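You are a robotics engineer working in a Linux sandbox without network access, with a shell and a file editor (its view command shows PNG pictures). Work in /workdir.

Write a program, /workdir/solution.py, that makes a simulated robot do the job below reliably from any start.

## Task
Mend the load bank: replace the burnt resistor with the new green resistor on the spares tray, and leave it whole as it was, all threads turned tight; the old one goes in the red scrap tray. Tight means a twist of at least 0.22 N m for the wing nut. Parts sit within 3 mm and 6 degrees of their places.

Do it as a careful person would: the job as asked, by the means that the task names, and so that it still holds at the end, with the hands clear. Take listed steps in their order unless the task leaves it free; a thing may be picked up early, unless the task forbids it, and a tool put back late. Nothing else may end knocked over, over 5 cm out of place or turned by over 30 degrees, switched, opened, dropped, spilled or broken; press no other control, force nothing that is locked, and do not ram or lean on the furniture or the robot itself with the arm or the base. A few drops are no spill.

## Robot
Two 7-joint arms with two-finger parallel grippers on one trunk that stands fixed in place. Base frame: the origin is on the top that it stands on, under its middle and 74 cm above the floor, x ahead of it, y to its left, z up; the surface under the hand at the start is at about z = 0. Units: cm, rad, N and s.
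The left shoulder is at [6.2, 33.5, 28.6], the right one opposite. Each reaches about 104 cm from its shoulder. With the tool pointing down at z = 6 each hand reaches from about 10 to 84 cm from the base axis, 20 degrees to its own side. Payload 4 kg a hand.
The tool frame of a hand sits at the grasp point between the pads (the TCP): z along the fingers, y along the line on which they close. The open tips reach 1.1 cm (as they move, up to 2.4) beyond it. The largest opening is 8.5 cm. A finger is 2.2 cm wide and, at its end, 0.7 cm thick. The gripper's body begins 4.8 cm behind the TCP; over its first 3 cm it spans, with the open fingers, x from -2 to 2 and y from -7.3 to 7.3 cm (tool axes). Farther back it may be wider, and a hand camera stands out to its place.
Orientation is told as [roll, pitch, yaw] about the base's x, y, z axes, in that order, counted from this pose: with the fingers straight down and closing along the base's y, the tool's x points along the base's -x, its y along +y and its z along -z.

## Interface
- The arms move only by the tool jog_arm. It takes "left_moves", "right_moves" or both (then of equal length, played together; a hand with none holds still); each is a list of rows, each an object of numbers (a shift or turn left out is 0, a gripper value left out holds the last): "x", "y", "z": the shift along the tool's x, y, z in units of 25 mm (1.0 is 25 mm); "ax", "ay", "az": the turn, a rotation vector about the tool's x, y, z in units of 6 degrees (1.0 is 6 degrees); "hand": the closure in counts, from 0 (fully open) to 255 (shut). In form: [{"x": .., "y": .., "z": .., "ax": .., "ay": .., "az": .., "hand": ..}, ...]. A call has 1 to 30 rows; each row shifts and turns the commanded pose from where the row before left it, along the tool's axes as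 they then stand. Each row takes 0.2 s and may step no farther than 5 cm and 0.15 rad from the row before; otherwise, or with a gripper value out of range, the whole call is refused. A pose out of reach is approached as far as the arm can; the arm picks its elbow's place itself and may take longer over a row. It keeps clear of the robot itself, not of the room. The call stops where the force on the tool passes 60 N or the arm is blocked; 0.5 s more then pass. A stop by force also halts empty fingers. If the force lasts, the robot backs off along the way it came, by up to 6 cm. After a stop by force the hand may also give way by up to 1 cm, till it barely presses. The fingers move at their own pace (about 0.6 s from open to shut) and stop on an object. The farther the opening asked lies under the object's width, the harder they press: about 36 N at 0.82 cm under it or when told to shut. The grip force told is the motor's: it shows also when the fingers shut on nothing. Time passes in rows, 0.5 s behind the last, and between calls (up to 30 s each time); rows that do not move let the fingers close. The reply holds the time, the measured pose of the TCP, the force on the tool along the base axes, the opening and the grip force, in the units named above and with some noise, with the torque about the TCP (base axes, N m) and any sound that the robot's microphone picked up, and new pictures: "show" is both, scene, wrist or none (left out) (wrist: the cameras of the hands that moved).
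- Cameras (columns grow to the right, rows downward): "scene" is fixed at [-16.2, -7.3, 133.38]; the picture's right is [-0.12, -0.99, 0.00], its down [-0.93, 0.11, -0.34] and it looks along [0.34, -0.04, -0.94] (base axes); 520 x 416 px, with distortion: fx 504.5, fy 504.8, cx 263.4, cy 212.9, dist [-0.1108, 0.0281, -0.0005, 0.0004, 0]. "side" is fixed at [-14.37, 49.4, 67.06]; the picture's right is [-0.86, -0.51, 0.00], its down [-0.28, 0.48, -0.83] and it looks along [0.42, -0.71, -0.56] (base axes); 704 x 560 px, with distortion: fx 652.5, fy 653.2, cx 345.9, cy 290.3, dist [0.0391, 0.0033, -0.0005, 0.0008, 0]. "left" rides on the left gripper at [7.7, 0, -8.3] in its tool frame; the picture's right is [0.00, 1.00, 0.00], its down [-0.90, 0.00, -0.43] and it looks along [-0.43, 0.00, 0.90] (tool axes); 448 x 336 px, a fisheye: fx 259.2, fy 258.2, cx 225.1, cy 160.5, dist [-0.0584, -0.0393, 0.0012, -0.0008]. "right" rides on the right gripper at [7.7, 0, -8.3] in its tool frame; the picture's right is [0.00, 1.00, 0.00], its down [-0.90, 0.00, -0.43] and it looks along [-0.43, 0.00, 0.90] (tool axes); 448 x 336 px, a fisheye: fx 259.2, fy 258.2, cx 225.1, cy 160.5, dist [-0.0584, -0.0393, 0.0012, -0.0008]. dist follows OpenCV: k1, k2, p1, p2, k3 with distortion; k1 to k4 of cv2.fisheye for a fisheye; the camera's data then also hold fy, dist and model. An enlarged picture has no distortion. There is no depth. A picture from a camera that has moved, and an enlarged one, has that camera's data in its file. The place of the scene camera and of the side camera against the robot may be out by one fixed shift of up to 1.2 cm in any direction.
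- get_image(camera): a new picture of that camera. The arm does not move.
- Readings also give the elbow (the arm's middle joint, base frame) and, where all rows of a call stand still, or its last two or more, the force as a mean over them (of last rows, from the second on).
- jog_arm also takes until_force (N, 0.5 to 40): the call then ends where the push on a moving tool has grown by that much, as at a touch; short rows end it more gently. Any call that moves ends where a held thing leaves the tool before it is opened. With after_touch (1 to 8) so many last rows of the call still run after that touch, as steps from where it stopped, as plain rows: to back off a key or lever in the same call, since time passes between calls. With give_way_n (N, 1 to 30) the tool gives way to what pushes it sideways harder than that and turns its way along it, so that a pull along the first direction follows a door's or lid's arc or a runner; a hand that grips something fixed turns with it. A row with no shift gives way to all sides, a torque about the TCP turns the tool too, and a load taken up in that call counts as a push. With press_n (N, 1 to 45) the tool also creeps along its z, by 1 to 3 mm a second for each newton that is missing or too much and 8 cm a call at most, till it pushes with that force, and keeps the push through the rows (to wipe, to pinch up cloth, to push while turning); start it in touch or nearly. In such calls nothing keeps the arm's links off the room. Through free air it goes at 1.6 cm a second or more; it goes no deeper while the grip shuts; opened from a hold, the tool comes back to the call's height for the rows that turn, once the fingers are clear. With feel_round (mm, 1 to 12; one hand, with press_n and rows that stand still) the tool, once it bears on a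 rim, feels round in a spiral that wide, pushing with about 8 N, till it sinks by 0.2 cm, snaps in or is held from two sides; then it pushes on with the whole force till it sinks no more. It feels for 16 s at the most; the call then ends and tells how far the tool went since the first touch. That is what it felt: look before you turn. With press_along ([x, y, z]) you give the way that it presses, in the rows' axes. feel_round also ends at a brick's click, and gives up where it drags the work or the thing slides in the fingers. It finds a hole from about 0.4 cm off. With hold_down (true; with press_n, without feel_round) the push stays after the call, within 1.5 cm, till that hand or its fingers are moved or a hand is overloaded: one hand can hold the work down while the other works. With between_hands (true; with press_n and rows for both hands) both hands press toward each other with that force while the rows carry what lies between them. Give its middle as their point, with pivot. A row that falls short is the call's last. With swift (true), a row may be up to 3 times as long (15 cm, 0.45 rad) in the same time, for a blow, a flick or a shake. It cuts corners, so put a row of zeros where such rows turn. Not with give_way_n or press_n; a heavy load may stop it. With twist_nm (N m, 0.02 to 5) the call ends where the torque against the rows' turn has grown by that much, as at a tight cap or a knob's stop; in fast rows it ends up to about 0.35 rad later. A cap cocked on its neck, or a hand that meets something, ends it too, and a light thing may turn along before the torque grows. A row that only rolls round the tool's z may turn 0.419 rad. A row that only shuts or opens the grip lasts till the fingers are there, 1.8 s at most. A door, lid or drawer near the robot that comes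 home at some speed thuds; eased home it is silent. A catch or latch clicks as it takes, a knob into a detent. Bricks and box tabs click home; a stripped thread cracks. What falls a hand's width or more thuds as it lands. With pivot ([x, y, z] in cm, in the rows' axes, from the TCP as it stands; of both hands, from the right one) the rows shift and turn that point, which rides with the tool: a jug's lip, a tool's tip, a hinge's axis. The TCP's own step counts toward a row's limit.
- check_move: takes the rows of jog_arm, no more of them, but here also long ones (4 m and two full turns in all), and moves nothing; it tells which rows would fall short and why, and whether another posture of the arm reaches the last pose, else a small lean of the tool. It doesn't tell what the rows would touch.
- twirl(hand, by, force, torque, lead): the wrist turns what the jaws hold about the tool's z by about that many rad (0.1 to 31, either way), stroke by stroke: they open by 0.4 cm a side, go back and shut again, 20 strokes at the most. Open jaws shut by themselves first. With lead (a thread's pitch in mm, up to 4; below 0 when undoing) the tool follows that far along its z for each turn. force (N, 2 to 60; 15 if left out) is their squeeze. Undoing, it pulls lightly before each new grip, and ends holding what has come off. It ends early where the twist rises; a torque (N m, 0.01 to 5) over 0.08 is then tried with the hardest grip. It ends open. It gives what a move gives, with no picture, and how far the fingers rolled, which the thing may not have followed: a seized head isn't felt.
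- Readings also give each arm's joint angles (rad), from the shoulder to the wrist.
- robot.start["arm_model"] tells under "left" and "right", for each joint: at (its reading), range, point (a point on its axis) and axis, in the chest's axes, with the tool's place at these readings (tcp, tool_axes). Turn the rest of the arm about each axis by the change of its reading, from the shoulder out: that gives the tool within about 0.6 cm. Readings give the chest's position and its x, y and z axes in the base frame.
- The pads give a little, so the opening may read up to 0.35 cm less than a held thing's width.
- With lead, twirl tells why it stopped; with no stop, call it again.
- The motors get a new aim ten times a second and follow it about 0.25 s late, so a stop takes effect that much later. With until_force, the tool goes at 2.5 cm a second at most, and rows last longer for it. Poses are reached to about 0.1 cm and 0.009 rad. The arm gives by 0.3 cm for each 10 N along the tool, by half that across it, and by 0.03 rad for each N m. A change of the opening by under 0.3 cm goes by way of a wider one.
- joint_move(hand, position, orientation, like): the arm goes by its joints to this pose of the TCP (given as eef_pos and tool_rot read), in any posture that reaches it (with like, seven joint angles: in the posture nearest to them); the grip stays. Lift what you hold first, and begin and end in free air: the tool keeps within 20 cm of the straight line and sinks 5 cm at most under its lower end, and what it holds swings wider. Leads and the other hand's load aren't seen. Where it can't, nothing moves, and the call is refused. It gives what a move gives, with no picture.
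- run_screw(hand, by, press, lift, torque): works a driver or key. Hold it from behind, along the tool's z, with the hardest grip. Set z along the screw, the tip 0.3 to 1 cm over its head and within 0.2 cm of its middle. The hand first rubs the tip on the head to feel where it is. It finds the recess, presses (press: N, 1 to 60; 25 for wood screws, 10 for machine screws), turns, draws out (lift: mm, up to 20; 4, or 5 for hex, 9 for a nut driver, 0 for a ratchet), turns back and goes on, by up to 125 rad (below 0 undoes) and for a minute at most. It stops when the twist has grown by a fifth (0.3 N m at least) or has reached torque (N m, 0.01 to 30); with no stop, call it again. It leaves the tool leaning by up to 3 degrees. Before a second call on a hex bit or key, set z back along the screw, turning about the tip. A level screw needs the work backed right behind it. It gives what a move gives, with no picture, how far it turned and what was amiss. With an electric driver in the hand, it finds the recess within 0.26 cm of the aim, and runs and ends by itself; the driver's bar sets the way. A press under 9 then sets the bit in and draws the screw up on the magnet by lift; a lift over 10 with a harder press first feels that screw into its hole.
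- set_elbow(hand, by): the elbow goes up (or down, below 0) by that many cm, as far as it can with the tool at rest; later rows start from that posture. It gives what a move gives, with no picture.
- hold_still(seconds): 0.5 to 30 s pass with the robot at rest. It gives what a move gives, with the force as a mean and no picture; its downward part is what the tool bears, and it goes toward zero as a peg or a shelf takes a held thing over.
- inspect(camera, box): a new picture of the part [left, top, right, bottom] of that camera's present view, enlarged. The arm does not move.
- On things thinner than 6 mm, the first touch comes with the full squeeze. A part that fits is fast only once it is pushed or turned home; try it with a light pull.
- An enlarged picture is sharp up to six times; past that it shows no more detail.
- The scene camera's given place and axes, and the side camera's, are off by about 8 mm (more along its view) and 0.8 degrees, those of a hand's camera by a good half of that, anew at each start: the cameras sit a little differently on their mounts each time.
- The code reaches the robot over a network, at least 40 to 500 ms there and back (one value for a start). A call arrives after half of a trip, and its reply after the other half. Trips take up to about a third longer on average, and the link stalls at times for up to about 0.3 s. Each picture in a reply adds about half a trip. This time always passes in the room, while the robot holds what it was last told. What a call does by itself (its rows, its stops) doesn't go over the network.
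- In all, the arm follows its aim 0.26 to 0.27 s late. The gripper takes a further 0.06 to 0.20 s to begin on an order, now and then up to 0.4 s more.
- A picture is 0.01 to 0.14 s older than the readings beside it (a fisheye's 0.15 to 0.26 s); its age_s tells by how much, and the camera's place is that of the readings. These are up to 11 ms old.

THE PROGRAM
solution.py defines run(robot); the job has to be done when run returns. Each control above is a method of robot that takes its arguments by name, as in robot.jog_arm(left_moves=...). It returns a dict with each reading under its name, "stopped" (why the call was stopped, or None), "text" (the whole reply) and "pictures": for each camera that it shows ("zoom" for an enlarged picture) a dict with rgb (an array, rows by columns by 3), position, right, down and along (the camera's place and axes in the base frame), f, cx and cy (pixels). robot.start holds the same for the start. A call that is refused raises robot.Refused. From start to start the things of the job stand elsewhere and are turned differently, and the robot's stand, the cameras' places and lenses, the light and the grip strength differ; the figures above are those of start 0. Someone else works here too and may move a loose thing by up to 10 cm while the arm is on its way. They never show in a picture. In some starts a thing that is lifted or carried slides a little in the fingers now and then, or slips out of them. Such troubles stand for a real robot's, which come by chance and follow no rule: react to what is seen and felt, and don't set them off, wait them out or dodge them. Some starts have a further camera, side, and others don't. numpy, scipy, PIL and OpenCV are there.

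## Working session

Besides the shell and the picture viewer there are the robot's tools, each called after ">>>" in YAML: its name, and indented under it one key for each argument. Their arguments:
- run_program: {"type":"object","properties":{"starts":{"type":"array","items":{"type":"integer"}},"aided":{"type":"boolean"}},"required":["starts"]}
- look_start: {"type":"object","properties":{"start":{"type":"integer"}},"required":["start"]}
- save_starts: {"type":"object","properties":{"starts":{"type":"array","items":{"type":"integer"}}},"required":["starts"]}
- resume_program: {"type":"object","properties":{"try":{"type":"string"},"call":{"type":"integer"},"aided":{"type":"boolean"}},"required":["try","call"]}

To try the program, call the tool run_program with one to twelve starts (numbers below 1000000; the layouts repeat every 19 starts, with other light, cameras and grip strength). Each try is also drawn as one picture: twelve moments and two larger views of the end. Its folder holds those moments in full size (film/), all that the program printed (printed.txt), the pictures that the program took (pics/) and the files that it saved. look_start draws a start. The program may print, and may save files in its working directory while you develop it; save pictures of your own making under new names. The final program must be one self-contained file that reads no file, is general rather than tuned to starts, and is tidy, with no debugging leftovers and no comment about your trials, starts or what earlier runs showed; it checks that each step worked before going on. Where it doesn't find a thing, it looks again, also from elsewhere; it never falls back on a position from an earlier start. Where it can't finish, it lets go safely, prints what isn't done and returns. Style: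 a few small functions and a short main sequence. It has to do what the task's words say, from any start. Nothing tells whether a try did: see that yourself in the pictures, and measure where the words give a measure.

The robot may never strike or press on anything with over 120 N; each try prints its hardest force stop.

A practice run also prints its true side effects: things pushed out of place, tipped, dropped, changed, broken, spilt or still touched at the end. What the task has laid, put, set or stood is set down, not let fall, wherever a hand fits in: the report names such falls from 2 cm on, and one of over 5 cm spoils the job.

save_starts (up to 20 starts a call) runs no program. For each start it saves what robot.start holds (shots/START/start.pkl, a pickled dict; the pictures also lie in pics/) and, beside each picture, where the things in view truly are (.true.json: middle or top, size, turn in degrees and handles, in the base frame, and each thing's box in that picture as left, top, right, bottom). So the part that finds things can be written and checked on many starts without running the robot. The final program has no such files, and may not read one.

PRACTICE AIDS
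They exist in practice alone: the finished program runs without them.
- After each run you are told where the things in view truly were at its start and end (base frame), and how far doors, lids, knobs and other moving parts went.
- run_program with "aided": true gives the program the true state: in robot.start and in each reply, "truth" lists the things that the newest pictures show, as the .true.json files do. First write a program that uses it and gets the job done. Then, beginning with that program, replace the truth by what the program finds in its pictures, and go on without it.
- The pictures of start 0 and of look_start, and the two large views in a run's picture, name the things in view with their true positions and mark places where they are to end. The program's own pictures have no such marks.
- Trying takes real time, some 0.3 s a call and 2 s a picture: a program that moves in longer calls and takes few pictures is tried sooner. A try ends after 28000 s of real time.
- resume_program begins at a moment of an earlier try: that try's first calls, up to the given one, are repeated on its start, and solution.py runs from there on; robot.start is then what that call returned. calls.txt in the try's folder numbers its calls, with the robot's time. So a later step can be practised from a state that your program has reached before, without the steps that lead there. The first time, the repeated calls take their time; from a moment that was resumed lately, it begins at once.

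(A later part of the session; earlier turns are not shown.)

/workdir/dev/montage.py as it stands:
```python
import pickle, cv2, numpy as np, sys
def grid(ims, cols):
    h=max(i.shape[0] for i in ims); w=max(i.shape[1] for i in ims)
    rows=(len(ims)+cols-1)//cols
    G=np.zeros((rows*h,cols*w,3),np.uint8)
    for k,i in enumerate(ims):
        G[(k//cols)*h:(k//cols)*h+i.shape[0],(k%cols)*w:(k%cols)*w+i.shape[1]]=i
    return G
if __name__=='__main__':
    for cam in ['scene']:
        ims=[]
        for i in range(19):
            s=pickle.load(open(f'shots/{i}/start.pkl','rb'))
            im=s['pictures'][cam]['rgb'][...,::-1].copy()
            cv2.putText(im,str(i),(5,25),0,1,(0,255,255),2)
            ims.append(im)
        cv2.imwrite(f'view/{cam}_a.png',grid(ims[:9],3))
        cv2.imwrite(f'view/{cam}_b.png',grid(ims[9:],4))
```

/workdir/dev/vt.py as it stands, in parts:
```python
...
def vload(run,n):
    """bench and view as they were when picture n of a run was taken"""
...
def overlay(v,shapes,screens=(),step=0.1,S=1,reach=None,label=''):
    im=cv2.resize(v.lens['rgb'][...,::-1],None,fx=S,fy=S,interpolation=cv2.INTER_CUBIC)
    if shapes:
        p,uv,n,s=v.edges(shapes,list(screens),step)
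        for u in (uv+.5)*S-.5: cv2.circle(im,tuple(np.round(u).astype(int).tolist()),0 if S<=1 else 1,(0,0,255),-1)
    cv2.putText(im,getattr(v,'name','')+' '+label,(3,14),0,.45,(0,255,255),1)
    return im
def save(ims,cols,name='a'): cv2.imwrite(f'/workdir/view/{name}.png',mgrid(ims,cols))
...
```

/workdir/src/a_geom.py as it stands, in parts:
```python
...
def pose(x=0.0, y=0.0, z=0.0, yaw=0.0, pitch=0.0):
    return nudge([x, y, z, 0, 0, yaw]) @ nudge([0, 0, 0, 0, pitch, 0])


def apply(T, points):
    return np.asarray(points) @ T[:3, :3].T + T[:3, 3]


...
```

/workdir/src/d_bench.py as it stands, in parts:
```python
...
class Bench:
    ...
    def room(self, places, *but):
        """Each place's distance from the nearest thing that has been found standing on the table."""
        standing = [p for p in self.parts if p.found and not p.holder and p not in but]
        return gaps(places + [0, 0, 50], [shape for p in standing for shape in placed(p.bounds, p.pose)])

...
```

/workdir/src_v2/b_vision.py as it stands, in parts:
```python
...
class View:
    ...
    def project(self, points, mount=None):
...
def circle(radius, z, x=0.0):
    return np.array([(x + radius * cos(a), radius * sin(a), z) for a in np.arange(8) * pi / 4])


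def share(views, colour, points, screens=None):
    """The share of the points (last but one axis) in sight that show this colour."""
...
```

```bash
cd /workdir && cat src/f_work.py
```

```text
# ---------------------------------------------------------------- handling the parts

def hover(G):
    """The pose clear of the bank from which the hand comes down to this one."""
    height = max(OVER_BANK + 1, G[2, 3])
    return raised(G @ pose(z=min((height - G[2, 3]) / G[2, 2], 13 / (norm(G[:2, 2]) + 1e-9))), height)


def choose_grip(bench, part, goals=()):
    """The hand's best pose on a part, in the part's frame; if it can be, one that also serves at one of the goals."""
    rate, goals = bench.rating(part), () if part.tip else goals
    grip = cheapest(part.grips, lambda grip: rate(part.pose @ grip) + min([rate(T @ grip) for T in goals] + [100]))
    if grip is None:
        raise Stuck(f"the hand cannot get at the {part.name}")
    return grip


def approach(bench, part, goals=()):
    """Bring the open fingers round a part, where a look from above has just shown it."""
    arm = bench.arm
    for _ in range(5):
        arm.open(part.opening)
        grip, before = choose_grip(bench, part, goals), part.pose
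        if apart(arm.pose, before @ grip) > 0.5 or arm.pose[2, 3] > OVER_BANK:
            arm.travel(hover(before @ grip))
        if locate(bench, part) and abs(wrap(heading(part.pose) - heading(before))) < 0.5:
            if not arm.feel(part.pose @ grip):
                return arm.settle(part.pose @ grip)
            arm.go(hover(arm.pose))
    raise Stuck(f"the fingers do not get round the {part.name}")


def grasp(bench, part, goals=()):
    arm = bench.arm
    approach(bench, part, goals)
    arm.open(part.width - 1)
    if abs(arm.read("grip_width") - part.width) > 0.4:
        raise Stuck(f"the fingers do not hold the {part.name}")
    arm.hold = arm.read("grip_width")
    part.put(part.pose, arm)


def lift(bench, part):
    """Draw the held part straight up until it is clear of the bank; if it holds fast, let go of it."""
    arm, start = bench.arm, bench.arm.pose
    on_bank = bench.room(part.pose[None, :3, 3], bench.tray)[0] == 0 and part.pose[2, 3] > 1.5
    for _ in range(4):
        if start[2, 3] > part.carry - 1 or not arm.feel(raised(start, part.carry if on_bank else start[2, 3] + 2.5), force=7):
            return
    arm.feel(start, step=0.15)
    release(bench, part, bench.bank if on_bank else None)
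    if on_bank:
        part.local = raised(part.local, part.seat[2, 3])
    raise Stuck(f"the {part.name} does not come off")


def lower(bench, part, T, entry):
    """Let the held part down to a pose, with care from the entry's height on; tells whether it met anything."""
    arm, above = bench.arm, raised(T, entry + 0.7) @ inv(part.local)
    if arm.pose[2, 3] > above[2, 3] + 0.5 and arm.feel(above):
        return True
    arm.settle(above, part.local[:3, 3])
    return arm.feel(pose(z=-0.8) @ T @ inv(part.local), step=0.15)


def release(bench, part, holder=None):
    """Let go of the held part where it is, and draw the hand back."""
    arm = bench.arm
    part.put(pose(*part.pose[:3, 3], heading(part.pose)), holder)
    arm.open(part.opening)
    arm.reaches(hover(arm.pose))


def set_down(bench, part, places, is_free, next_grips=()):
    """Stand the held part at the best of the places (a function), once a look from above shows it free."""
    arm = bench.arm
    for _ in range(5):
        rate, grip = bench.rating(part, placed(part.bounds, part.local)), inv(part.local)

        def cost(T):
            return rate(T @ grip) + 0.08 * apart(T, bench.bank.pose) + sum(min(rate(T @ G), 100) for G in next_grips)

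        T = cheapest([T @ pose(yaw=-heading(grip)) for T in headings(arm, places())], cost)
        if T is None:
            break
        above = raised(T @ grip, part.carry)
        arm.travel(above)
        if is_free(T):
            tolerance = 0.45 if sight_held(bench, part) else 1.5
            if lower(bench, part, T, T[2, 3]) and part.pose[2, 3] < T[2, 3] + tolerance:
                release(bench, part)
                return part.put(raised(part.pose, T[2, 3]))
            arm.go(above)
        bench.mat = bench.mat[norm(bench.mat - T[:3, 3], axis=1) > 4]
    raise Stuck(f"there is no place to set the {part.name} down")


def park(bench, part, *next_grips):
    """Stand the held part on a free place of the mat, and see how it stands."""
    def places():
        return bench.mat[norm(bench.mat - bench.bank.pose[:3, 3], axis=1) < 35][::4]

    def is_free(T):
        points, views = apply(T, lattice(*part.size[:2] + 2, 0.7)), [bench.glance()]
        return share(views, "any", points) - share(views, "mat", points) < 0.12

    set_down(bench, part, places, is_free, next_grips)
    if part.tip:
        seek(bench, part, part.pose[:3, 3])
    else:
        locate(bench, part)


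def tip_back(bench, part):
    """Stand a held part that had fallen over on the mat, tipped back toward upright by the hand."""
    lean = -np.arcsin(bench.arm.pose[2, 0])
    hand = pose(pitch=lean - part.tip if lean > -0.3 else lean + part.tip)
    shapes = placed(part.shapes, hand @ part.local)
    foot = pose(z=lowest(shapes))
    part.form, part.local = dataclasses.replace(part.form, shapes=placed(shapes, inv(foot))), inv(hand) @ foot
    park(bench, part)


def mount(bench, part, seat):
    """Thread the held part onto its rod and down to this pose in the bank's frame."""
    arm, bank = bench.arm, bench.bank
    for _ in range(3):
        above = raised(bank.pose @ seat @ inv(part.local), part.carry)
        arm.travel(pose(yaw=heading(above)) @ pose(-4, 2.5) @ pose(yaw=-heading(above)) @ above)
        if not locate(bench, bank, about(seat)) or not sight_held(bench, part):
            continue
        T = bank.pose @ seat
        arm.go(raised(T, ROD_TOP + 0.7) @ inv(part.local))
        if lower(bench, part, T, SPIGOT_TOP if part.lugs else ROD_TOP):
            for _ in range(2):
                if part.pose[2, 3] > T[2, 3] + 0.28:
                    arm.feel_round()
            if abs(part.pose[2, 3] - T[2, 3]) < 0.28:
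                return
        lift(bench, part)
    raise Stuck(f"the {part.name} does not go into its place")


# ---------------------------------------------------------------- the wing nuts

LOOSE = 1.9     # the opening at which the fingers drive a nut by its wings and leave its hub free
PLAY = 0.6      # the angle by which the wings then trail the hand
TIGHT = 0.28    # N m


def turn_nut(bench, nut, angle, width=None, **options):
    """Turn the hand at a nut on its rod and note where that takes the nut; tells whether the turn was stopped."""
    arm, before = bench.arm, bench.arm.wound(bench.arm.pose)
    stopped = arm.roll(angle, width, LEAD, **options)
    height = nut.local[2, 3] + LEAD * (arm.wound(arm.pose) - before) / (2 * pi)
    trail = np.sign(angle) * PLAY * (width == LOOSE)
    nut.local = pose(nut.seat[0, 3], 0, height, heading(inv(bench.bank.pose) @ arm.pose) - trail)
    return bool(stopped)


def stroke(bench, nut, way):
    """Run the nut up (way 1) or down (way -1) by about half a turn; tells whether it resisted."""
    arm = bench.arm
    if way * arm.wound(arm.pose) > 0.8:
        arm.roll(-way * pi, nut.opening)
    G = pose(*nut.pose[:2, 3], np.clip(nut.pose[2, 3], BAR_TOP, THREAD_START) + NUT_GRIP, heading(arm.pose))
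    if norm((G - arm.pose)[:3, 3]) > 0.25:
        arm.settle(G)
    return turn_nut(bench, nut, way * pi / 2 - arm.wound(arm.pose), LOOSE, twist_nm=0.18)


def clamp(bench, nut):
    """Grip a seated nut hard and bear down on it, so that the bank stays put while it is turned."""
    approach(bench, nut)
    bench.arm.jog([grip_row(0), row(pose(z=-0.25))])


def unscrew(bench, nut):
    """Run the nut up to the end of its thread, and a little further."""
    approach(bench, nut)
    if stroke(bench, nut, 1) and nut.local[2, 3] < BAR_TOP + 0.1:
        clamp(bench, nut)
        turn_nut(bench, nut, 1.0, twist_nm=1.0)
    while nut.local[2, 3] < THREAD_START + 0.025 and not stroke(bench, nut, 1):
        pass
    nut.local = raised(nut.local, min(nut.local[2, 3], THREAD_START))


def run_down(bench, nut):
    """Start the held nut on its thread and run it down until it meets the bar."""
    nut.holder, nut.local = bench.bank, raised(nut.seat, THREAD_START)
    turn_nut(bench, nut, -2 - bench.arm.wound(bench.arm.pose), twist_nm=0.18)
    approach(bench, nut)
    while not stroke(bench, nut, -1):
        if nut.local[2, 3] < BAR_TOP - 0.25:
            nut.local = raised(nut.local, BAR_TOP)
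            raise Stuck("the wing nut does not take the thread")
    if nut.local[2, 3] > BAR_TOP + 0.15:
        raise Stuck("the wing nut binds above the bar")
    nut.local = raised(nut.local, BAR_TOP)


def tighten(bench, nut):
    """Turn the seated nut on in small steps until the twist that stays on the hand shows it tight."""
    arm = bench.arm
    for _ in range(3):
        clamp(bench, nut)
        while arm.wound(arm.pose) > -2.3:
            turn_nut(bench, nut, -0.12)
            if arm.read("moment")[2] > 1.3 * TIGHT and arm.twist() > TIGHT:
                nut.local = raised(nut.local, BAR_TOP)
                arm.open(nut.opening)
                return arm.go(hover(arm.pose))
    raise Stuck("the wing nut does not get tight")


# ---------------------------------------------------------------- the job

def take(bench, part, goals=()):
    """Pick a part up; one that has fallen over is first stood up again."""
    if part in bench.nuts and part.holder is bench.bank:
        unscrew(bench, part)
    for _ in range(4):
        grasp(bench, part, goals)
        lift(bench, part)
        if not part.tip:
            return
        tip_back(bench, part)
    raise Stuck(f"the {part.name} does not stand up")


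def set_aside(bench, part):
    if part.holder is bench.bank or part.tip or bench.room(part.pose[None, :3, 3], part)[0] < 4:
        take(bench, part)
        park(bench, part)


def in_tray(bench, part):
    return (np.abs(apply(inv(bench.tray.pose), part.pose[:3, 3])) < [7, 4.5, 1]).all()


def scrap(bench, part):
    if not in_tray(bench, part):
        take(bench, part)
        set_down(bench, part, lambda: [apply(bench.tray.pose, [0, 0, 0.5])], lambda T: locate(bench, bench.tray))
        locate(bench, part)
    overlook(bench, bench.tray.pose[:3, 3])
    locate(bench, bench.tray)
    if not in_tray(bench, part):
        raise Stuck(f"the {part.name} is not in the tray")


def fit_in(bench, part, seats):
    """Pick a part up and mount it at the handiest of these seats, changing the grip on the way if need be."""
    for _ in range(3):
        goals = [bench.bank.pose @ seat for seat in seats]
        take(bench, part, goals)
        rate = bench.rating(part)
        seat = cheapest(seats, lambda seat: rate(bench.bank.pose @ seat @ inv(part.local)))
        if seat is not None:
            return mount(bench, part, seat)
        park(bench, part, min(part.grips, key=lambda grip: min(rate(T @ grip) for T in goals)))
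    raise Stuck(f"the hand cannot bring the {part.name} to its place")


def install(bench, part):
    turns = [0] if part.lugs else np.arange(0, 2 * pi, part.period or pi / 2)
    fit_in(bench, part, [part.seat @ pose(yaw=turn) for turn in turns])
    release(bench, part, bench.bank)
    part.local = part.seat
    if not sight_seated(bench, part) or abs(heading(inv(part.seat) @ part.local)) > 0.07:
        raise Stuck(f"the {part.name} does not sit right")


def screw_on(bench, nut):
    fit_in(bench, nut, [raised(nut.seat, THREAD_START) @ pose(yaw=turn) for turn in np.arange(8) * pi / 4])
    run_down(bench, nut)


def find_dropped(bench, part):
    """Find a part that has slipped out of the fingers: back on its rod if it fell there, else on the table."""
    below, seat = pose(*part.pose[:2, 3]), raised(part.seat, THREAD_START) if part in bench.nuts else part.seat
    part.form = part.forms[0]
    if apart(below, bench.bank.pose @ seat) < 2:
        part.put(bench.bank.pose @ seat, bench.bank)
        locate(bench, bench.bank, about(seat))
        if sight_seated(bench, part):
            return
    part.put(below)
    seek(bench, part, below[:3, 3])


def recover(bench, *parts):
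    """After a step has failed: empty the hand, get it clear, and find what it has lost."""
    arm, held = bench.arm, bench.held()
    if held and arm.hold:
        lift(bench, held)
        return park(bench, held)
    for part in parts:
        arm.open(part.opening)
    arm.feel(hover(arm.pose), force=15)
    if held:
        find_dropped(bench, held)


def persist(bench, step, *parts):
    """Do a step, if need be at a later go; tells whether it worked."""
    for go in range(4):
        try:
            if go:
                recover(bench, *parts)
            step(bench, *parts)
            return True
        except (Stuck, bench.robot.Refused) as trouble:
            print(f"{step.__name__}: {trouble}")
    return False


def withdraw(bench):
    """Set down whatever is still in the hand, at a pinch right where it is, and take the hand up."""
    arm = bench.arm
    if bench.held() and arm.hold and not persist(bench, recover):
        arm.jog(arm.rows(raised(arm.pose, 2), 0.5), until_force=4)
    arm.open(max(arm.read("grip_width"), 5.8))
    arm.jog(arm.rows(raised(arm.pose, CEILING)), until_force=15)


def run(robot):
    bench = Bench(robot)
    first, second = bench.nuts
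    steps = [(survey,),
             (set_aside, first), (set_aside, second), (set_aside, bench.bar), (set_aside, bench.bush),
             (scrap, bench.burnt),
             (install, bench.spare), (install, bench.bush), (install, bench.bar),
             (screw_on, second), (tighten, second), (screw_on, first), (tighten, first), (tighten, second)]
    while steps and persist(bench, *steps[0]):
        steps.pop(0)
    for step, *parts in steps:
        print("not done:", step.__name__, *(part.name for part in parts))
    persist(bench, withdraw)
```

```bash
cd /workdir && cat build.sh dev/hook.py dev/vt.py dev/ed.py dev/lg.sh dev/t23.py dev/exp4.py; ls runs | head -80; ls dev
```

```text
#!/bin/bash
# build.sh            -> final program;  build.sh dev/x.py -> with the dev hook and that main
cd /workdir
if [ -z "$1" ]; then cat src/*.py > solution.py; else cat src/*.py dev/hook.py "$@" > solution.py; fi
python3 -m py_compile solution.py && wc -l solution.py


# ================= DEV HOOK
import pickle, time, traceback
np.set_printoptions(precision=2, suppress=True, linewidth=220)
_S=dict(f=None,n=0,b=None,depth=0,view=None,truth=None,t0=time.time())
def log(*a):
    if _S['f'] is None: _S['f']=open('log.txt','a')
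    print(*a,file=_S['f'],flush=True)
def desc(T): return 'None' if T is None else f"{T[:3,3]} y{np.degrees(heading(T)):.1f} t{np.degrees(T[:2,2]).round(1)}"
def _t(): return _S['b'].arm.reply['t'] if _S['b'] else 0
def _state(b):
    ix=lambda h: None if h is None else 'arm' if h is b.arm else b.parts.index(h)
    return dict(forms=[p.forms.index(p.form) if p.form in p.forms else dict(vars(p.form)) for p in b.parts],parts=[(ix(p.holder),p.local,p.seat) for p in b.parts],mount=b.arm.mount,clutter=b.clutter)
_bi=Bench.__init__
def _binit(self,robot): _bi(self,robot); _S['b']=self
Bench.__init__=_binit
_jog=Arm.jog
def _j(a,rows,**o):
    try: return _jog(a,rows,**o)
    finally:
        r=a.reply
        if 'feel_round' in o: log('   FR',[l for l in r['text'].split('\n') if ':' not in l[:24] or 'feel' in l or 'felt' in l])
        if o or r['stopped'] or abs(r[a.side+'_moment'][2])>.1 or 'out of reach' in r['text'] or (rows and 'hand' in rows[0]) or len(rows)>2:
            log(f"  {r['t']} {a.side[0]}jog{len(rows)} {o or ''} {desc(a.pose)} F={a.read('force')} Mz={a.read('moment')[2]} w={a.read('grip_width')} {(r['stopped'] or '')[:90]}{' OUT' if 'out of reach' in r['text'] else ''} {[l for l in r['text'].split(chr(10)) if 'sound' in l.lower() or 'hear' in l.lower()] or ''}")
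Arm.jog=_j
def _keep(name,tag):
    f=getattr(Arm,name)
    def g(a,*x):
        v=f(a,*x); _S['n']+=1; _S['view']=_S['n']
        lens=dict(v.lens,rgb=cv2.imencode('.png',v.lens['rgb'])[1])
        pickle.dump(dict(pic=lens,truth=a.reply.get('truth'),tool=v.tool,w=a.read('grip_width'),state=_state(_S['b']),t=a.reply['t'],by=traceback.extract_stack(limit=2)[0].name),open(f"v{_S['n']:03d}.pkl",'wb'))
        return v
    setattr(Arm,name,g)
_keep('look','z'); _keep('glance','g')
_settle=Arm.settle
def _s(a,goal,point=(0,0,0),**k):
    t=a.reply['t']; _settle(a,goal,point,**k); log(f"  {a.reply['t']} settle {a.reply['t']-t:.1f}s miss {apply(a.pose,point)-apply(goal,point)} F={a.read('force')}")
Arm.settle=_s
_un=Arm.unwind
def _u(a):
    log('  unwind from',a.read('joint angles')); _un(a); log('  ',a.reply['t'],'unwound',a.read('joint angles'),desc(a.pose))
Arm.unwind=_u
_tw=Arm.twist
def _w(a):
    m=_tw(a); log(f"  twist {m:.3f} wound {np.degrees(a.wound(a.pose)):.1f}"); return m
Arm.twist=_w
_fit=fit
def fit(shapes,T,views,slack,*a,**k):
    R=_fit(shapes,T,views,slack,*a,**k); by=traceback.extract_stack(limit=3)
    by=by[1].name if not by[1].name.startswith('<') else by[0].name
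    log(f"   fit v{_S['view']} {by} n{len(shapes)} seen {R[1]:.2f} d {desc(inv(T)@R[0])}"); return R
def _true(part):
    T=_S['b'].arm.reply.get('truth') or []; out=''
    for p in (part,_S['b'].bank):
        if p is None or not p.found: continue
        c=[t for t in T if p.name.replace('new','green') in t['name'] and 'centre' in t and 'leaf' not in t['name']]
        if c:
            t=min(c,key=lambda t:norm(t['centre']-apply(p.pose,[0,0,p.size[2]/2]))); out+=f" {p.name[:9]} {t['centre']} y{t['yaw']} t{t.get('tilt')}"
    return out
def _trace(name):
    f=globals()[name]
    def g(bench,*a,**k):
        part=a[0] if a and isinstance(a[0],Part) else None; c=time.process_time()
        tag=f"{name} {part.name if part else ''}"
        if name not in QUIET: log(f"{_t()} > {tag}")
        before=part.pose if part is not None and part.local is not None else None
        try: r=f(bench,*a,**k)
        except Stuck as e:
            if not hasattr(e,'told'): e.told=1; log(f"{_t()} STUCK in {tag}: {e}",_true(part))
            raise
        if name in('lower','stroke','sight_held','release','tighten','mount','grasp'): log(f"   true {name}",_true(part))
        if name in QUIET or name in('seek',):
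            log(f"{_t()} = {tag} -> {desc(r) if isinstance(r,np.ndarray) else r}",*(['form',part.forms.index(part.form) if part.form in part.forms else 'tmp','at',desc(part.pose),'d',desc(inv(before)@part.pose) if before is not None else '']+(['local',desc(part.local)] if part.holder else []) if part is not None and part.local is not None else []),f"cpu {time.process_time()-c:.1f}")
        return r
    globals()[name]=g
QUIET=('examine','identify','sight_seated','sight_held','choose_grip','lower','stroke')
for _n in QUIET+('survey','seek','grasp','lift','park','mount','unscrew','run_down','tighten','set_aside','scrap','install','screw_on','release','recover','tip_back','find_dropped','clamp','withdraw'):
    if _n in globals(): _trace(_n)
_run=run
def run(robot):
    try: _run(robot)
    except Exception: log(traceback.format_exc()); print('FAILED',traceback.format_exc()[-300:])
    b=_S['b']; log('END',_t(),f"real {time.time()-_S['t0']:.0f} cpu {time.process_time():.0f}"); print('END',_t())
import sys, glob, pickle, json, os, time
sys.path.insert(0,'/workdir/dev')
for f in sorted(glob.glob('/workdir/src/[a-y]_*.py')): exec(compile(open(f).read(),f,'exec'))
from montage import grid as mgrid
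np.set_printoptions(precision=3, suppress=True, linewidth=200)
def load(f,mount=np.eye(4)):
    d=pickle.load(open(f,'rb')); T=np.eye(4); T[:3,:3]=d['R']; T[:3,3]=d['p']
    if T[2,2]<0: T=T@np.diag([1,-1,-1,1.])
    v=View(d['pic'],T,placed(gripper(float(d['w'])),T),mount); v.truth=d['truth']; v.w=float(d['w']); v.name=os.path.basename(f)[7:-4]; return v
class FakeRobot:
    def __init__(s,start): s.start=start
def bench_of(s=0): return Bench(FakeRobot(pickle.load(open(f'/workdir/shots/{s}/start.pkl','rb'))))
def setarm(b,T,w):
    b.arm.reply=dict(b.arm.reply,right_eef_pos=T[:3,3],right_tool_rot=Rotation.from_matrix((T@pose(yaw=pi))[:3,:3]).as_euler('xyz'),right_grip_width=w)
def vload(run,n):
    """bench and view as they were when picture n of a run was taken"""
    f=glob.glob(f'/workdir/runs/{run}/v{n:03d}.pkl')[0]; d=pickle.load(open(f,'rb')); b=bench_of(); st=d['state']
    for p,(h,l,s) in zip(b.parts,st['parts']): p.holder=None if h is None else b.arm if h=='arm' else b.parts[h]; p.local=l; p.seat=s
    for p,k in zip(b.parts,st.get('forms',[])): p.form=p.forms[k] if isinstance(k,int) else Form(**{a:x for a,x in k.items() if a!='size'})
    b.arm.mount=st['mount']; b.clutter=st['clutter']; setarm(b,d['tool'],d['w'])
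    v=b.arm.view(dict(d['pic'],rgb=cv2.imdecode(d['pic']['rgb'],1))); v.truth=d['truth']; v.name=f"{run.split('start')[-1]} v{n} {d['by']}"; v.by=d['by']; v.t=d['t']
    b.arm.look=lambda *a:v; b.arm.glance=lambda:v
    return b,v
def vlist(run,by=None):
    out=[]
    for f in sorted(glob.glob(f'/workdir/runs/{run}/v[0-9]*.pkl')):
        if by is None or pickle.load(open(f,'rb'))['by'] in by: out.append(int(os.path.basename(f)[1:-4]))
    return out
def tr(v,name,near=None):
    c=[t for t in v.truth if t['name']==name]
    if near is not None: c.sort(key=lambda t:norm(np.array(t['centre'])-near))
    return c[0] if c else None
def overlay(v,shapes,screens=(),step=0.1,S=1,reach=None,label=''):
    im=cv2.resize(v.lens['rgb'][...,::-1],None,fx=S,fy=S,interpolation=cv2.INTER_CUBIC)
    if shapes:
        p,uv,n,s=v.edges(shapes,list(screens),step)
        for u in (uv+.5)*S-.5: cv2.circle(im,tuple(np.round(u).astype(int).tolist()),0 if S<=1 else 1,(0,0,255),-1)
    cv2.putText(im,getattr(v,'name','')+' '+label,(3,14),0,.45,(0,255,255),1)
    return im
def save(ims,cols,name='a'): cv2.imwrite(f'/workdir/view/{name}.png',mgrid(ims,cols))
def desc(T): return 'None' if T is None else f"{T[:3,3]} yaw {np.degrees(heading(T)):.2f} tilt {np.degrees(T[:2,2])}"
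def shot(s):
    st=pickle.load(open(f'/workdir/shots/{s}/start.pkl','rb')); T={}
    for f in glob.glob(f'/workdir/shots/{s}/pics/*.true.json'):
        for t in json.load(open(f))['things']:
            if t['name']=='green resistor' and t['centre'][2]>6: continue
            T[t['name']]=t
    return st,T
def mdesc(m): return f"{m[:3,3]} {np.degrees(Rotation.from_matrix(m[:3,:3]).as_rotvec())}"
def sub(f,a,b):
    f='/workdir/'+f; s=open(f).read(); assert s.count(a)==1,(f,a,s.count(a)); open(f,'w').write(s.replace(a,b))
def cut(f,a,z,b):
    f='/workdir/'+f; s=open(f).read(); i=s.index(a); j=s.index(z,i) if z else len(s); open(f,'w').write(s[:i]+b+s[j:])
sed -E 's/ +/ /g; s/\[ /[/g; s/ \]/]/g; s/t\[-?0\. -?0\.\]//g; s/-0\. /0 /g; s/0\. /0 /g;s/-?0\.\]/0]/g; s/([ [-])0\./\1./g' "$@" | cut -c1-${W:-200}
from vt import *
# identification and candidates on the drop pictures
def job(s):
    r=f'019_start{s}'; out=[]; L=vlist(r,('drop',)); names=[l.split('[')[0][5:].strip() for l in open(f'runs/{r}/log.txt') if l.startswith('DROP')]
    k=-1; prev=None; ims=[]
    for n in L:
        b,v=vload(r,n)
        gone=[i for i,p in enumerate(b.parts) if p.local is None]
        order=[i for i in (3,4,2,5,7,9) if i in gone]; part=b.parts[order[-1]]
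        name=part.name.replace('new','green')
        c=[t for t in v.truth if t['name']==name and t['foot_top_z'][0]<1.4 and not (name in('ceramic bush','green resistor') and t['foot_top_z'][0]>1.2)]
        if not c: continue
        t=min(c,key=lambda t:norm(np.array(t['centre'])[:2]-v.tool[:2,3])); p=np.array([*t['centre'][:2],0])
        if v.lens.get('model')=='fisheye':
            C=candidates(b,part,[v],v.tool[:3,3]); d=[round(norm(T[:3,3]-p),1) for T in C]
            out.append(f"{s} v{n} {name:14} t{t['tilt']} z{t['foot_top_z'][0]} cand {d}"); prev=min(C,key=lambda T:norm(T[:3,3]-p)) if C and min(d)<3 else None
        else:
            g=prev if prev is not None else pose(*p+[.7,-.7,0])
            res=[]; keep=globals()['recognise']
            def rec(*a):
                R=keep(*a); res.append((round(R[1],2),len(v.edges(placed(a[1].shapes,R[0]),b.around(a[1]),.2)[0]))); return R
            globals()['recognise']=rec; c0=time.process_time(); ok=identify(b,part,g); globals()['recognise']=keep
            out.append(f"   {s} v{n} {name:14} t{t['tilt']} -> {ok} form {part.forms.index(part.form)} {[(float(a),b_) for a,b_ in res]} err {norm(part.pose[:2,3]-p[:2]) if ok else 0:.1f} cpu {time.process_time()-c0:.0f}")
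            ims.append(cv2.resize(overlay(v,placed(part.body,part.pose) if ok else None),(230,230)))
    return out,ims
from multiprocessing import Pool
if __name__=='__main__':
    R=Pool(2).map(job,(57,60,75,68,64,73,70,59))
    for o,_ in R: print('\n'.join(o).replace('np.float64',''))
    save(sum((i for _,i in R),[]),8)
class Dropped(Exception): pass
def things(robot,name):
    out=[]
    for cam in ('scene','right'):
        r=robot.get_image(camera=cam); out+=[t for t in r['truth'] if t['name']==name]
    return out
def drop(bench,part,near):
    global sight_held
    a=bench.arm; robot=bench.robot
    take(bench,part)
    if near:
        G=raised(a.pose,carry_height(part)); a.go(G)
        d=unit(np.array([1.,-.3,0]))*near
        a.go(pose(*d)@G)
    else:
        keep=sight_held
        def boom(*x): raise Dropped()
        sight_held=boom
        try: park(bench,part)
        except Dropped: pass
        finally: sight_held=keep
    at=part.pose
    a.open(part.width+0.6); log('DROP',part.name,desc(at),[l for l in a.reply['text'].split('\n') if 'heard' in l])
    r=robot.hold_still(seconds=3); log([l for l in r['text'].split('\n') if 'heard' in l])
    part.holder=part.local=None
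    a.open(part.opening)
    overlook(bench,at[:3,3])
    name=part.name.replace('new','green')
    c=[t for t in things(robot,name) if t['foot_top_z'][0]<1.25 or part in bench.nuts and t['centre'][2]<16]
    log('LANDED',part.name,[(t['centre'],t['yaw'],t['tilt'],t['foot_top_z']) for t in c])
    a.jog([{}]); a.glance()
    if c:
        t=min(c,key=lambda t:norm(np.array(t['centre'])[:2]-at[:2,3])); p=np.array([*t['centre'][:2],0])
        overlook(bench,p); a.glance(); a.jog([{}]); a.look(p+circle(part.size.max()/(2 if part.lugs else 1)+3,1))
def run(robot):
    bench=Bench(robot); k=int(robot.start['right_eef_pos'][0]*100)
    try:
        persist(bench,survey)
        for i,part in enumerate((*bench.nuts,bench.bar,bench.bush,bench.burnt,bench.spare)):
            persist(bench,drop,part,0 if part is bench.spare else (0,0,6)[(k+i)%3])
    except Exception: log(traceback.format_exc())
    log('END',_t()); print('END',_t())
002_start0
003_start0
004_start0
004_start12
004_start15
004_start3
005_start0
005_start12
006_start0
006_start12
006_start13
006_start6
007_start0
007_start12
007_start13
008_start0
009_start0
010_start0
011_start0
013_start19
013_start30
013_start31
013_start33
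013_start34
013_start37
014_start0
014_start1
014_start11
014_start12
014_start15
014_start18
015_start0
016_start18
017_start57
017_start58
017_start59
017_start60
017_start62
017_start64
017_start68
017_start69
017_start71
017_start72
017_start73
017_start75
018_start0
018_start11
019_start57
019_start59
019_start60
019_start64
019_start68
019_start70
019_start73
019_start75
__pycache__
aided_v1.py
e1.py
e2.py
e3.py
e4.py
ed.py
empty.py
exp1.py
exp2.py
exp3.py
exp4.py
g.py
hook.py
lg.sh
lib.py
montage.py
mount0.pkl
mount12.pkl
mount13.pkl
mount19.pkl
mount30.pkl
mount31.pkl
mount33.pkl
mount34.pkl
mount37.pkl
pk.py
t1.py
t10.py
t11.py
t12.py
t13.py
t2.py
t20.py
t21.py
t22.py
t23.py
t3.py
t4.py
t5.py
t6.py
t7.py
t8.py
t9.py
vt.py
```

```bash
cd /workdir && cat > dev/t24.py <<'E'
from vt import *
ims=[]
for s,n in ((75,40),(75,41),(64,47),(64,52),(73,49),(70,53),(70,46),(57,23),(60,24),(60,30),(59,23),(57,24)):
    b,v=vload(f'019_start{s}',n)
    im=overlay(v,None)
    gone=[i for i,p in enumerate(b.parts) if p.local is None]
    order=[i for i in (3,4,2,5,7,9) if i in gone]; part=b.parts[order[-1]]
    name=part.name.replace('new','green')
    c=[t for t in v.truth if t['name']==name and t['foot_top_z'][0]<1.4 and not (name in('ceramic bush','green resistor') and t['foot_top_z'][0]>1.2)]
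    t=min(c,key=lambda t:norm(np.array(t['centre'])[:2]-v.tool[:2,3])); p=np.array([*t['centre'][:2],0])
    cv2.circle(im,tuple(v.project(p).astype(int).tolist()),14,(0,0,255),1)
    cv2.putText(im,name,(3,30),0,.45,(0,255,255),1)
    ims.append(im)
save(ims,3)
E
python3 dev/t24.py
```

```text
(no output)
```

View /workdir/view/a.png

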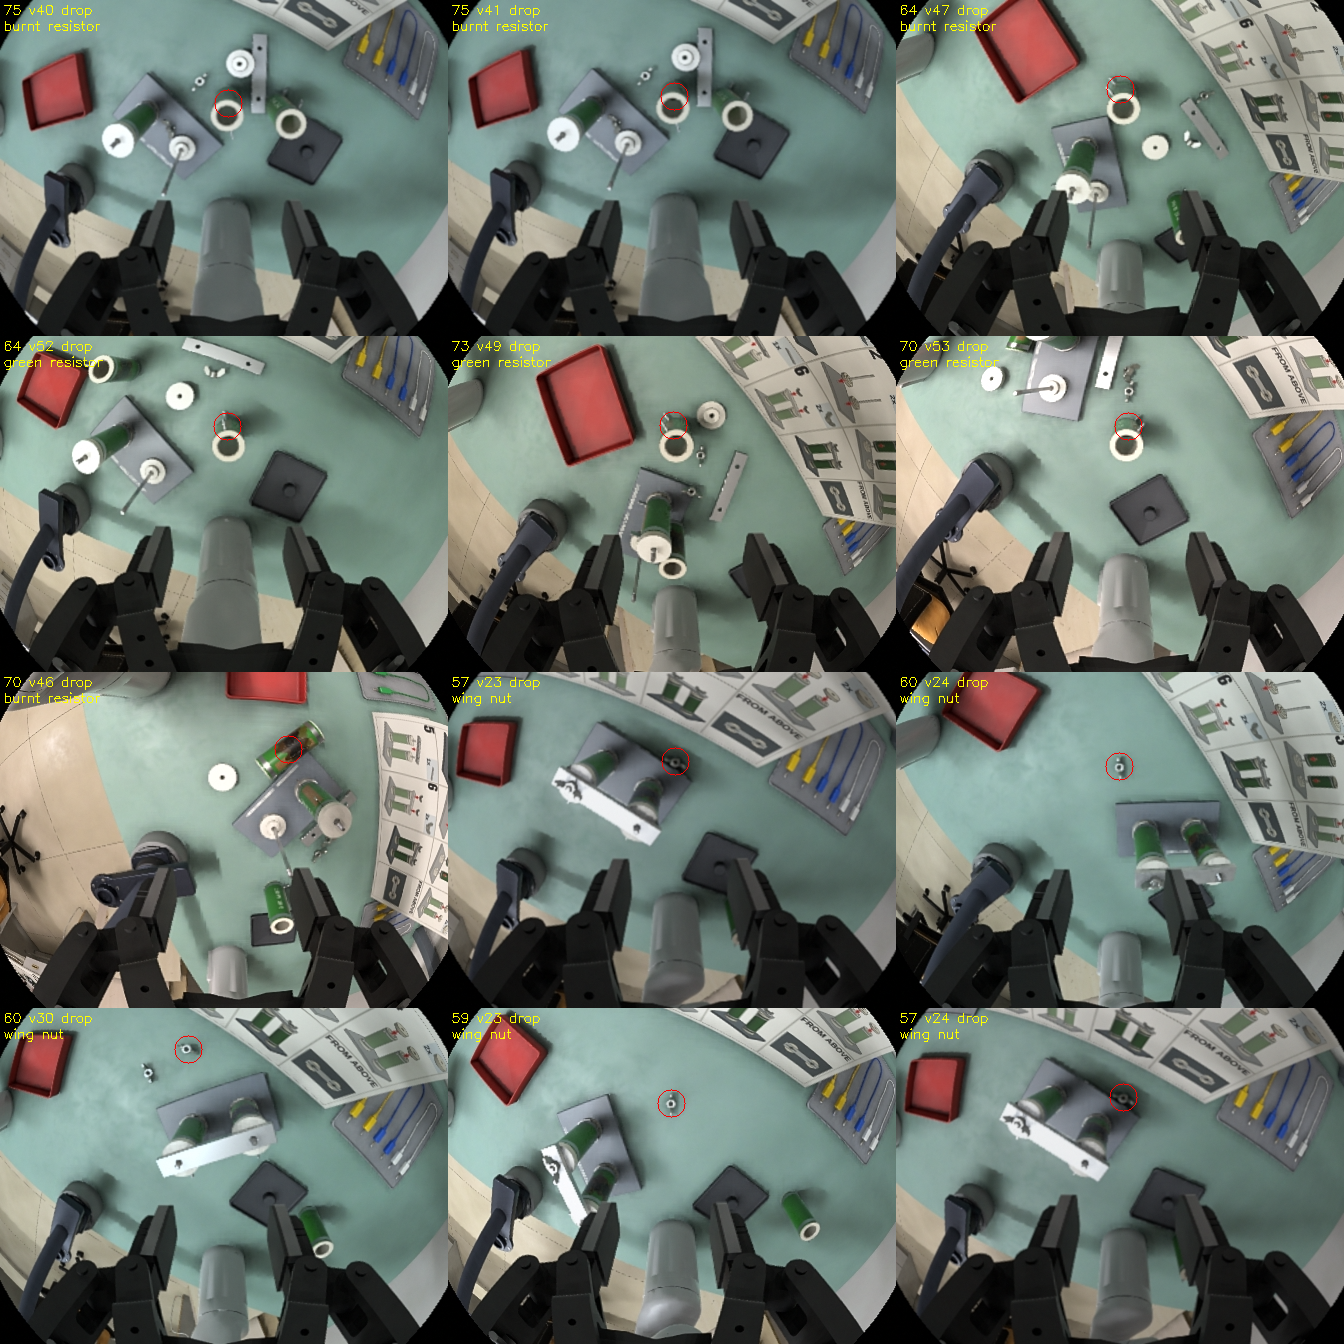

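```bash
cd /workdir && cat > dev/t24.py <<'E'
from vt import *
ims=[]
for s,n in ((75,40),(64,47),(73,49),(70,46),(57,23),(60,24),(60,30),(59,23)):
    b,v=vload(f'019_start{s}',n)
    im=v.lens['rgb'][...,::-1].copy()
    gone=[i for i,p in enumerate(b.parts) if p.local is None]
    order=[i for i in (3,4,2,5,7,9) if i in gone]; part=b.parts[order[-1]]
    name=part.name.replace('new','green')
    c=[t for t in v.truth if t['name']==name and t['foot_top_z'][0]<1.4 and not (name in('ceramic bush','green resistor') and t['foot_top_z'][0]>1.2)]
    t=min(c,key=lambda t:norm(np.array(t['centre'])[:2]-v.tool[:2,3])); p=np.array([*t['centre'][:2],0])
    C=v.colours; m=np.zeros_like(im)
    m[C['mat']>0]=(120,160,120); m[C['green']>0]=(0,255,0); m[C['red']>0]=(0,0,255); m[C['grey']>0]=(90,90,90); m[C['pale']>0]=(255,255,255)
    e=np.repeat((np.clip(norm(v.grain,axis=2)/v.faint/6,0,1)*255).astype(np.uint8)[...,None],3,2)
    u,w=np.clip(v.project(p).astype(int),50,[398,286])
    for x in (im,m,e): ims.append(cv2.resize(x[w-50:w+50,u-50:u+50],None,fx=2.2,fy=2.2,interpolation=cv2.INTER_NEAREST))
    print(s,n,name,v.faint,[[ (c,round(float(share([v],c,apply(pose(*p,np.radians(t['yaw'])),pts))),2)) for c,pts in f.cues] for f in part.forms[:2]], b.room(p[None],part,b.tray))
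save(ims,6)
E
python3 dev/t24.py
```

```text
75 40 burnt resistor 0.02671089 [[('pale', 0.45), ('green', 0.0), ('mat', 0.51)], [('green', 0.0), ('mat', 0.4)]] [5.285]
64 47 burnt resistor 0.03026748 [[('pale', 0.74), ('green', 0.0), ('mat', 0.85)], [('green', 0.0), ('mat', 0.74)]] [4.635]
73 49 green resistor 0.030994581 [[('pale', 0.62), ('green', 0.0), ('mat', 0.78)], [('green', 0.02), ('mat', 0.62)]] [8.259]
70 46 burnt resistor 0.030073764 [[('pale', 0.0), ('green', 0.0), ('mat', 0.57)], [('green', 0.03), ('mat', 0.42)]] [2.044]
57 23 wing nut 0.029886622 [[('grey', 0.91), ('mat', 0.57)], [('grey', 0.91), ('mat', 0.57)]] [0.973]
60 24 wing nut 0.026511509 [[('grey', 0.59), ('mat', 0.91)], [('grey', 0.59), ('mat', 0.91)]] [5.995]
60 30 wing nut 0.026373226 [[('grey', 0.73), ('mat', 0.91)], [('grey', 0.73), ('mat', 0.91)]] [7.148]
59 23 wing nut 0.02468726 [[('grey', 0.64), ('mat', 0.91)], [('grey', 0.64), ('mat', 0.91)]] [9.182]
```

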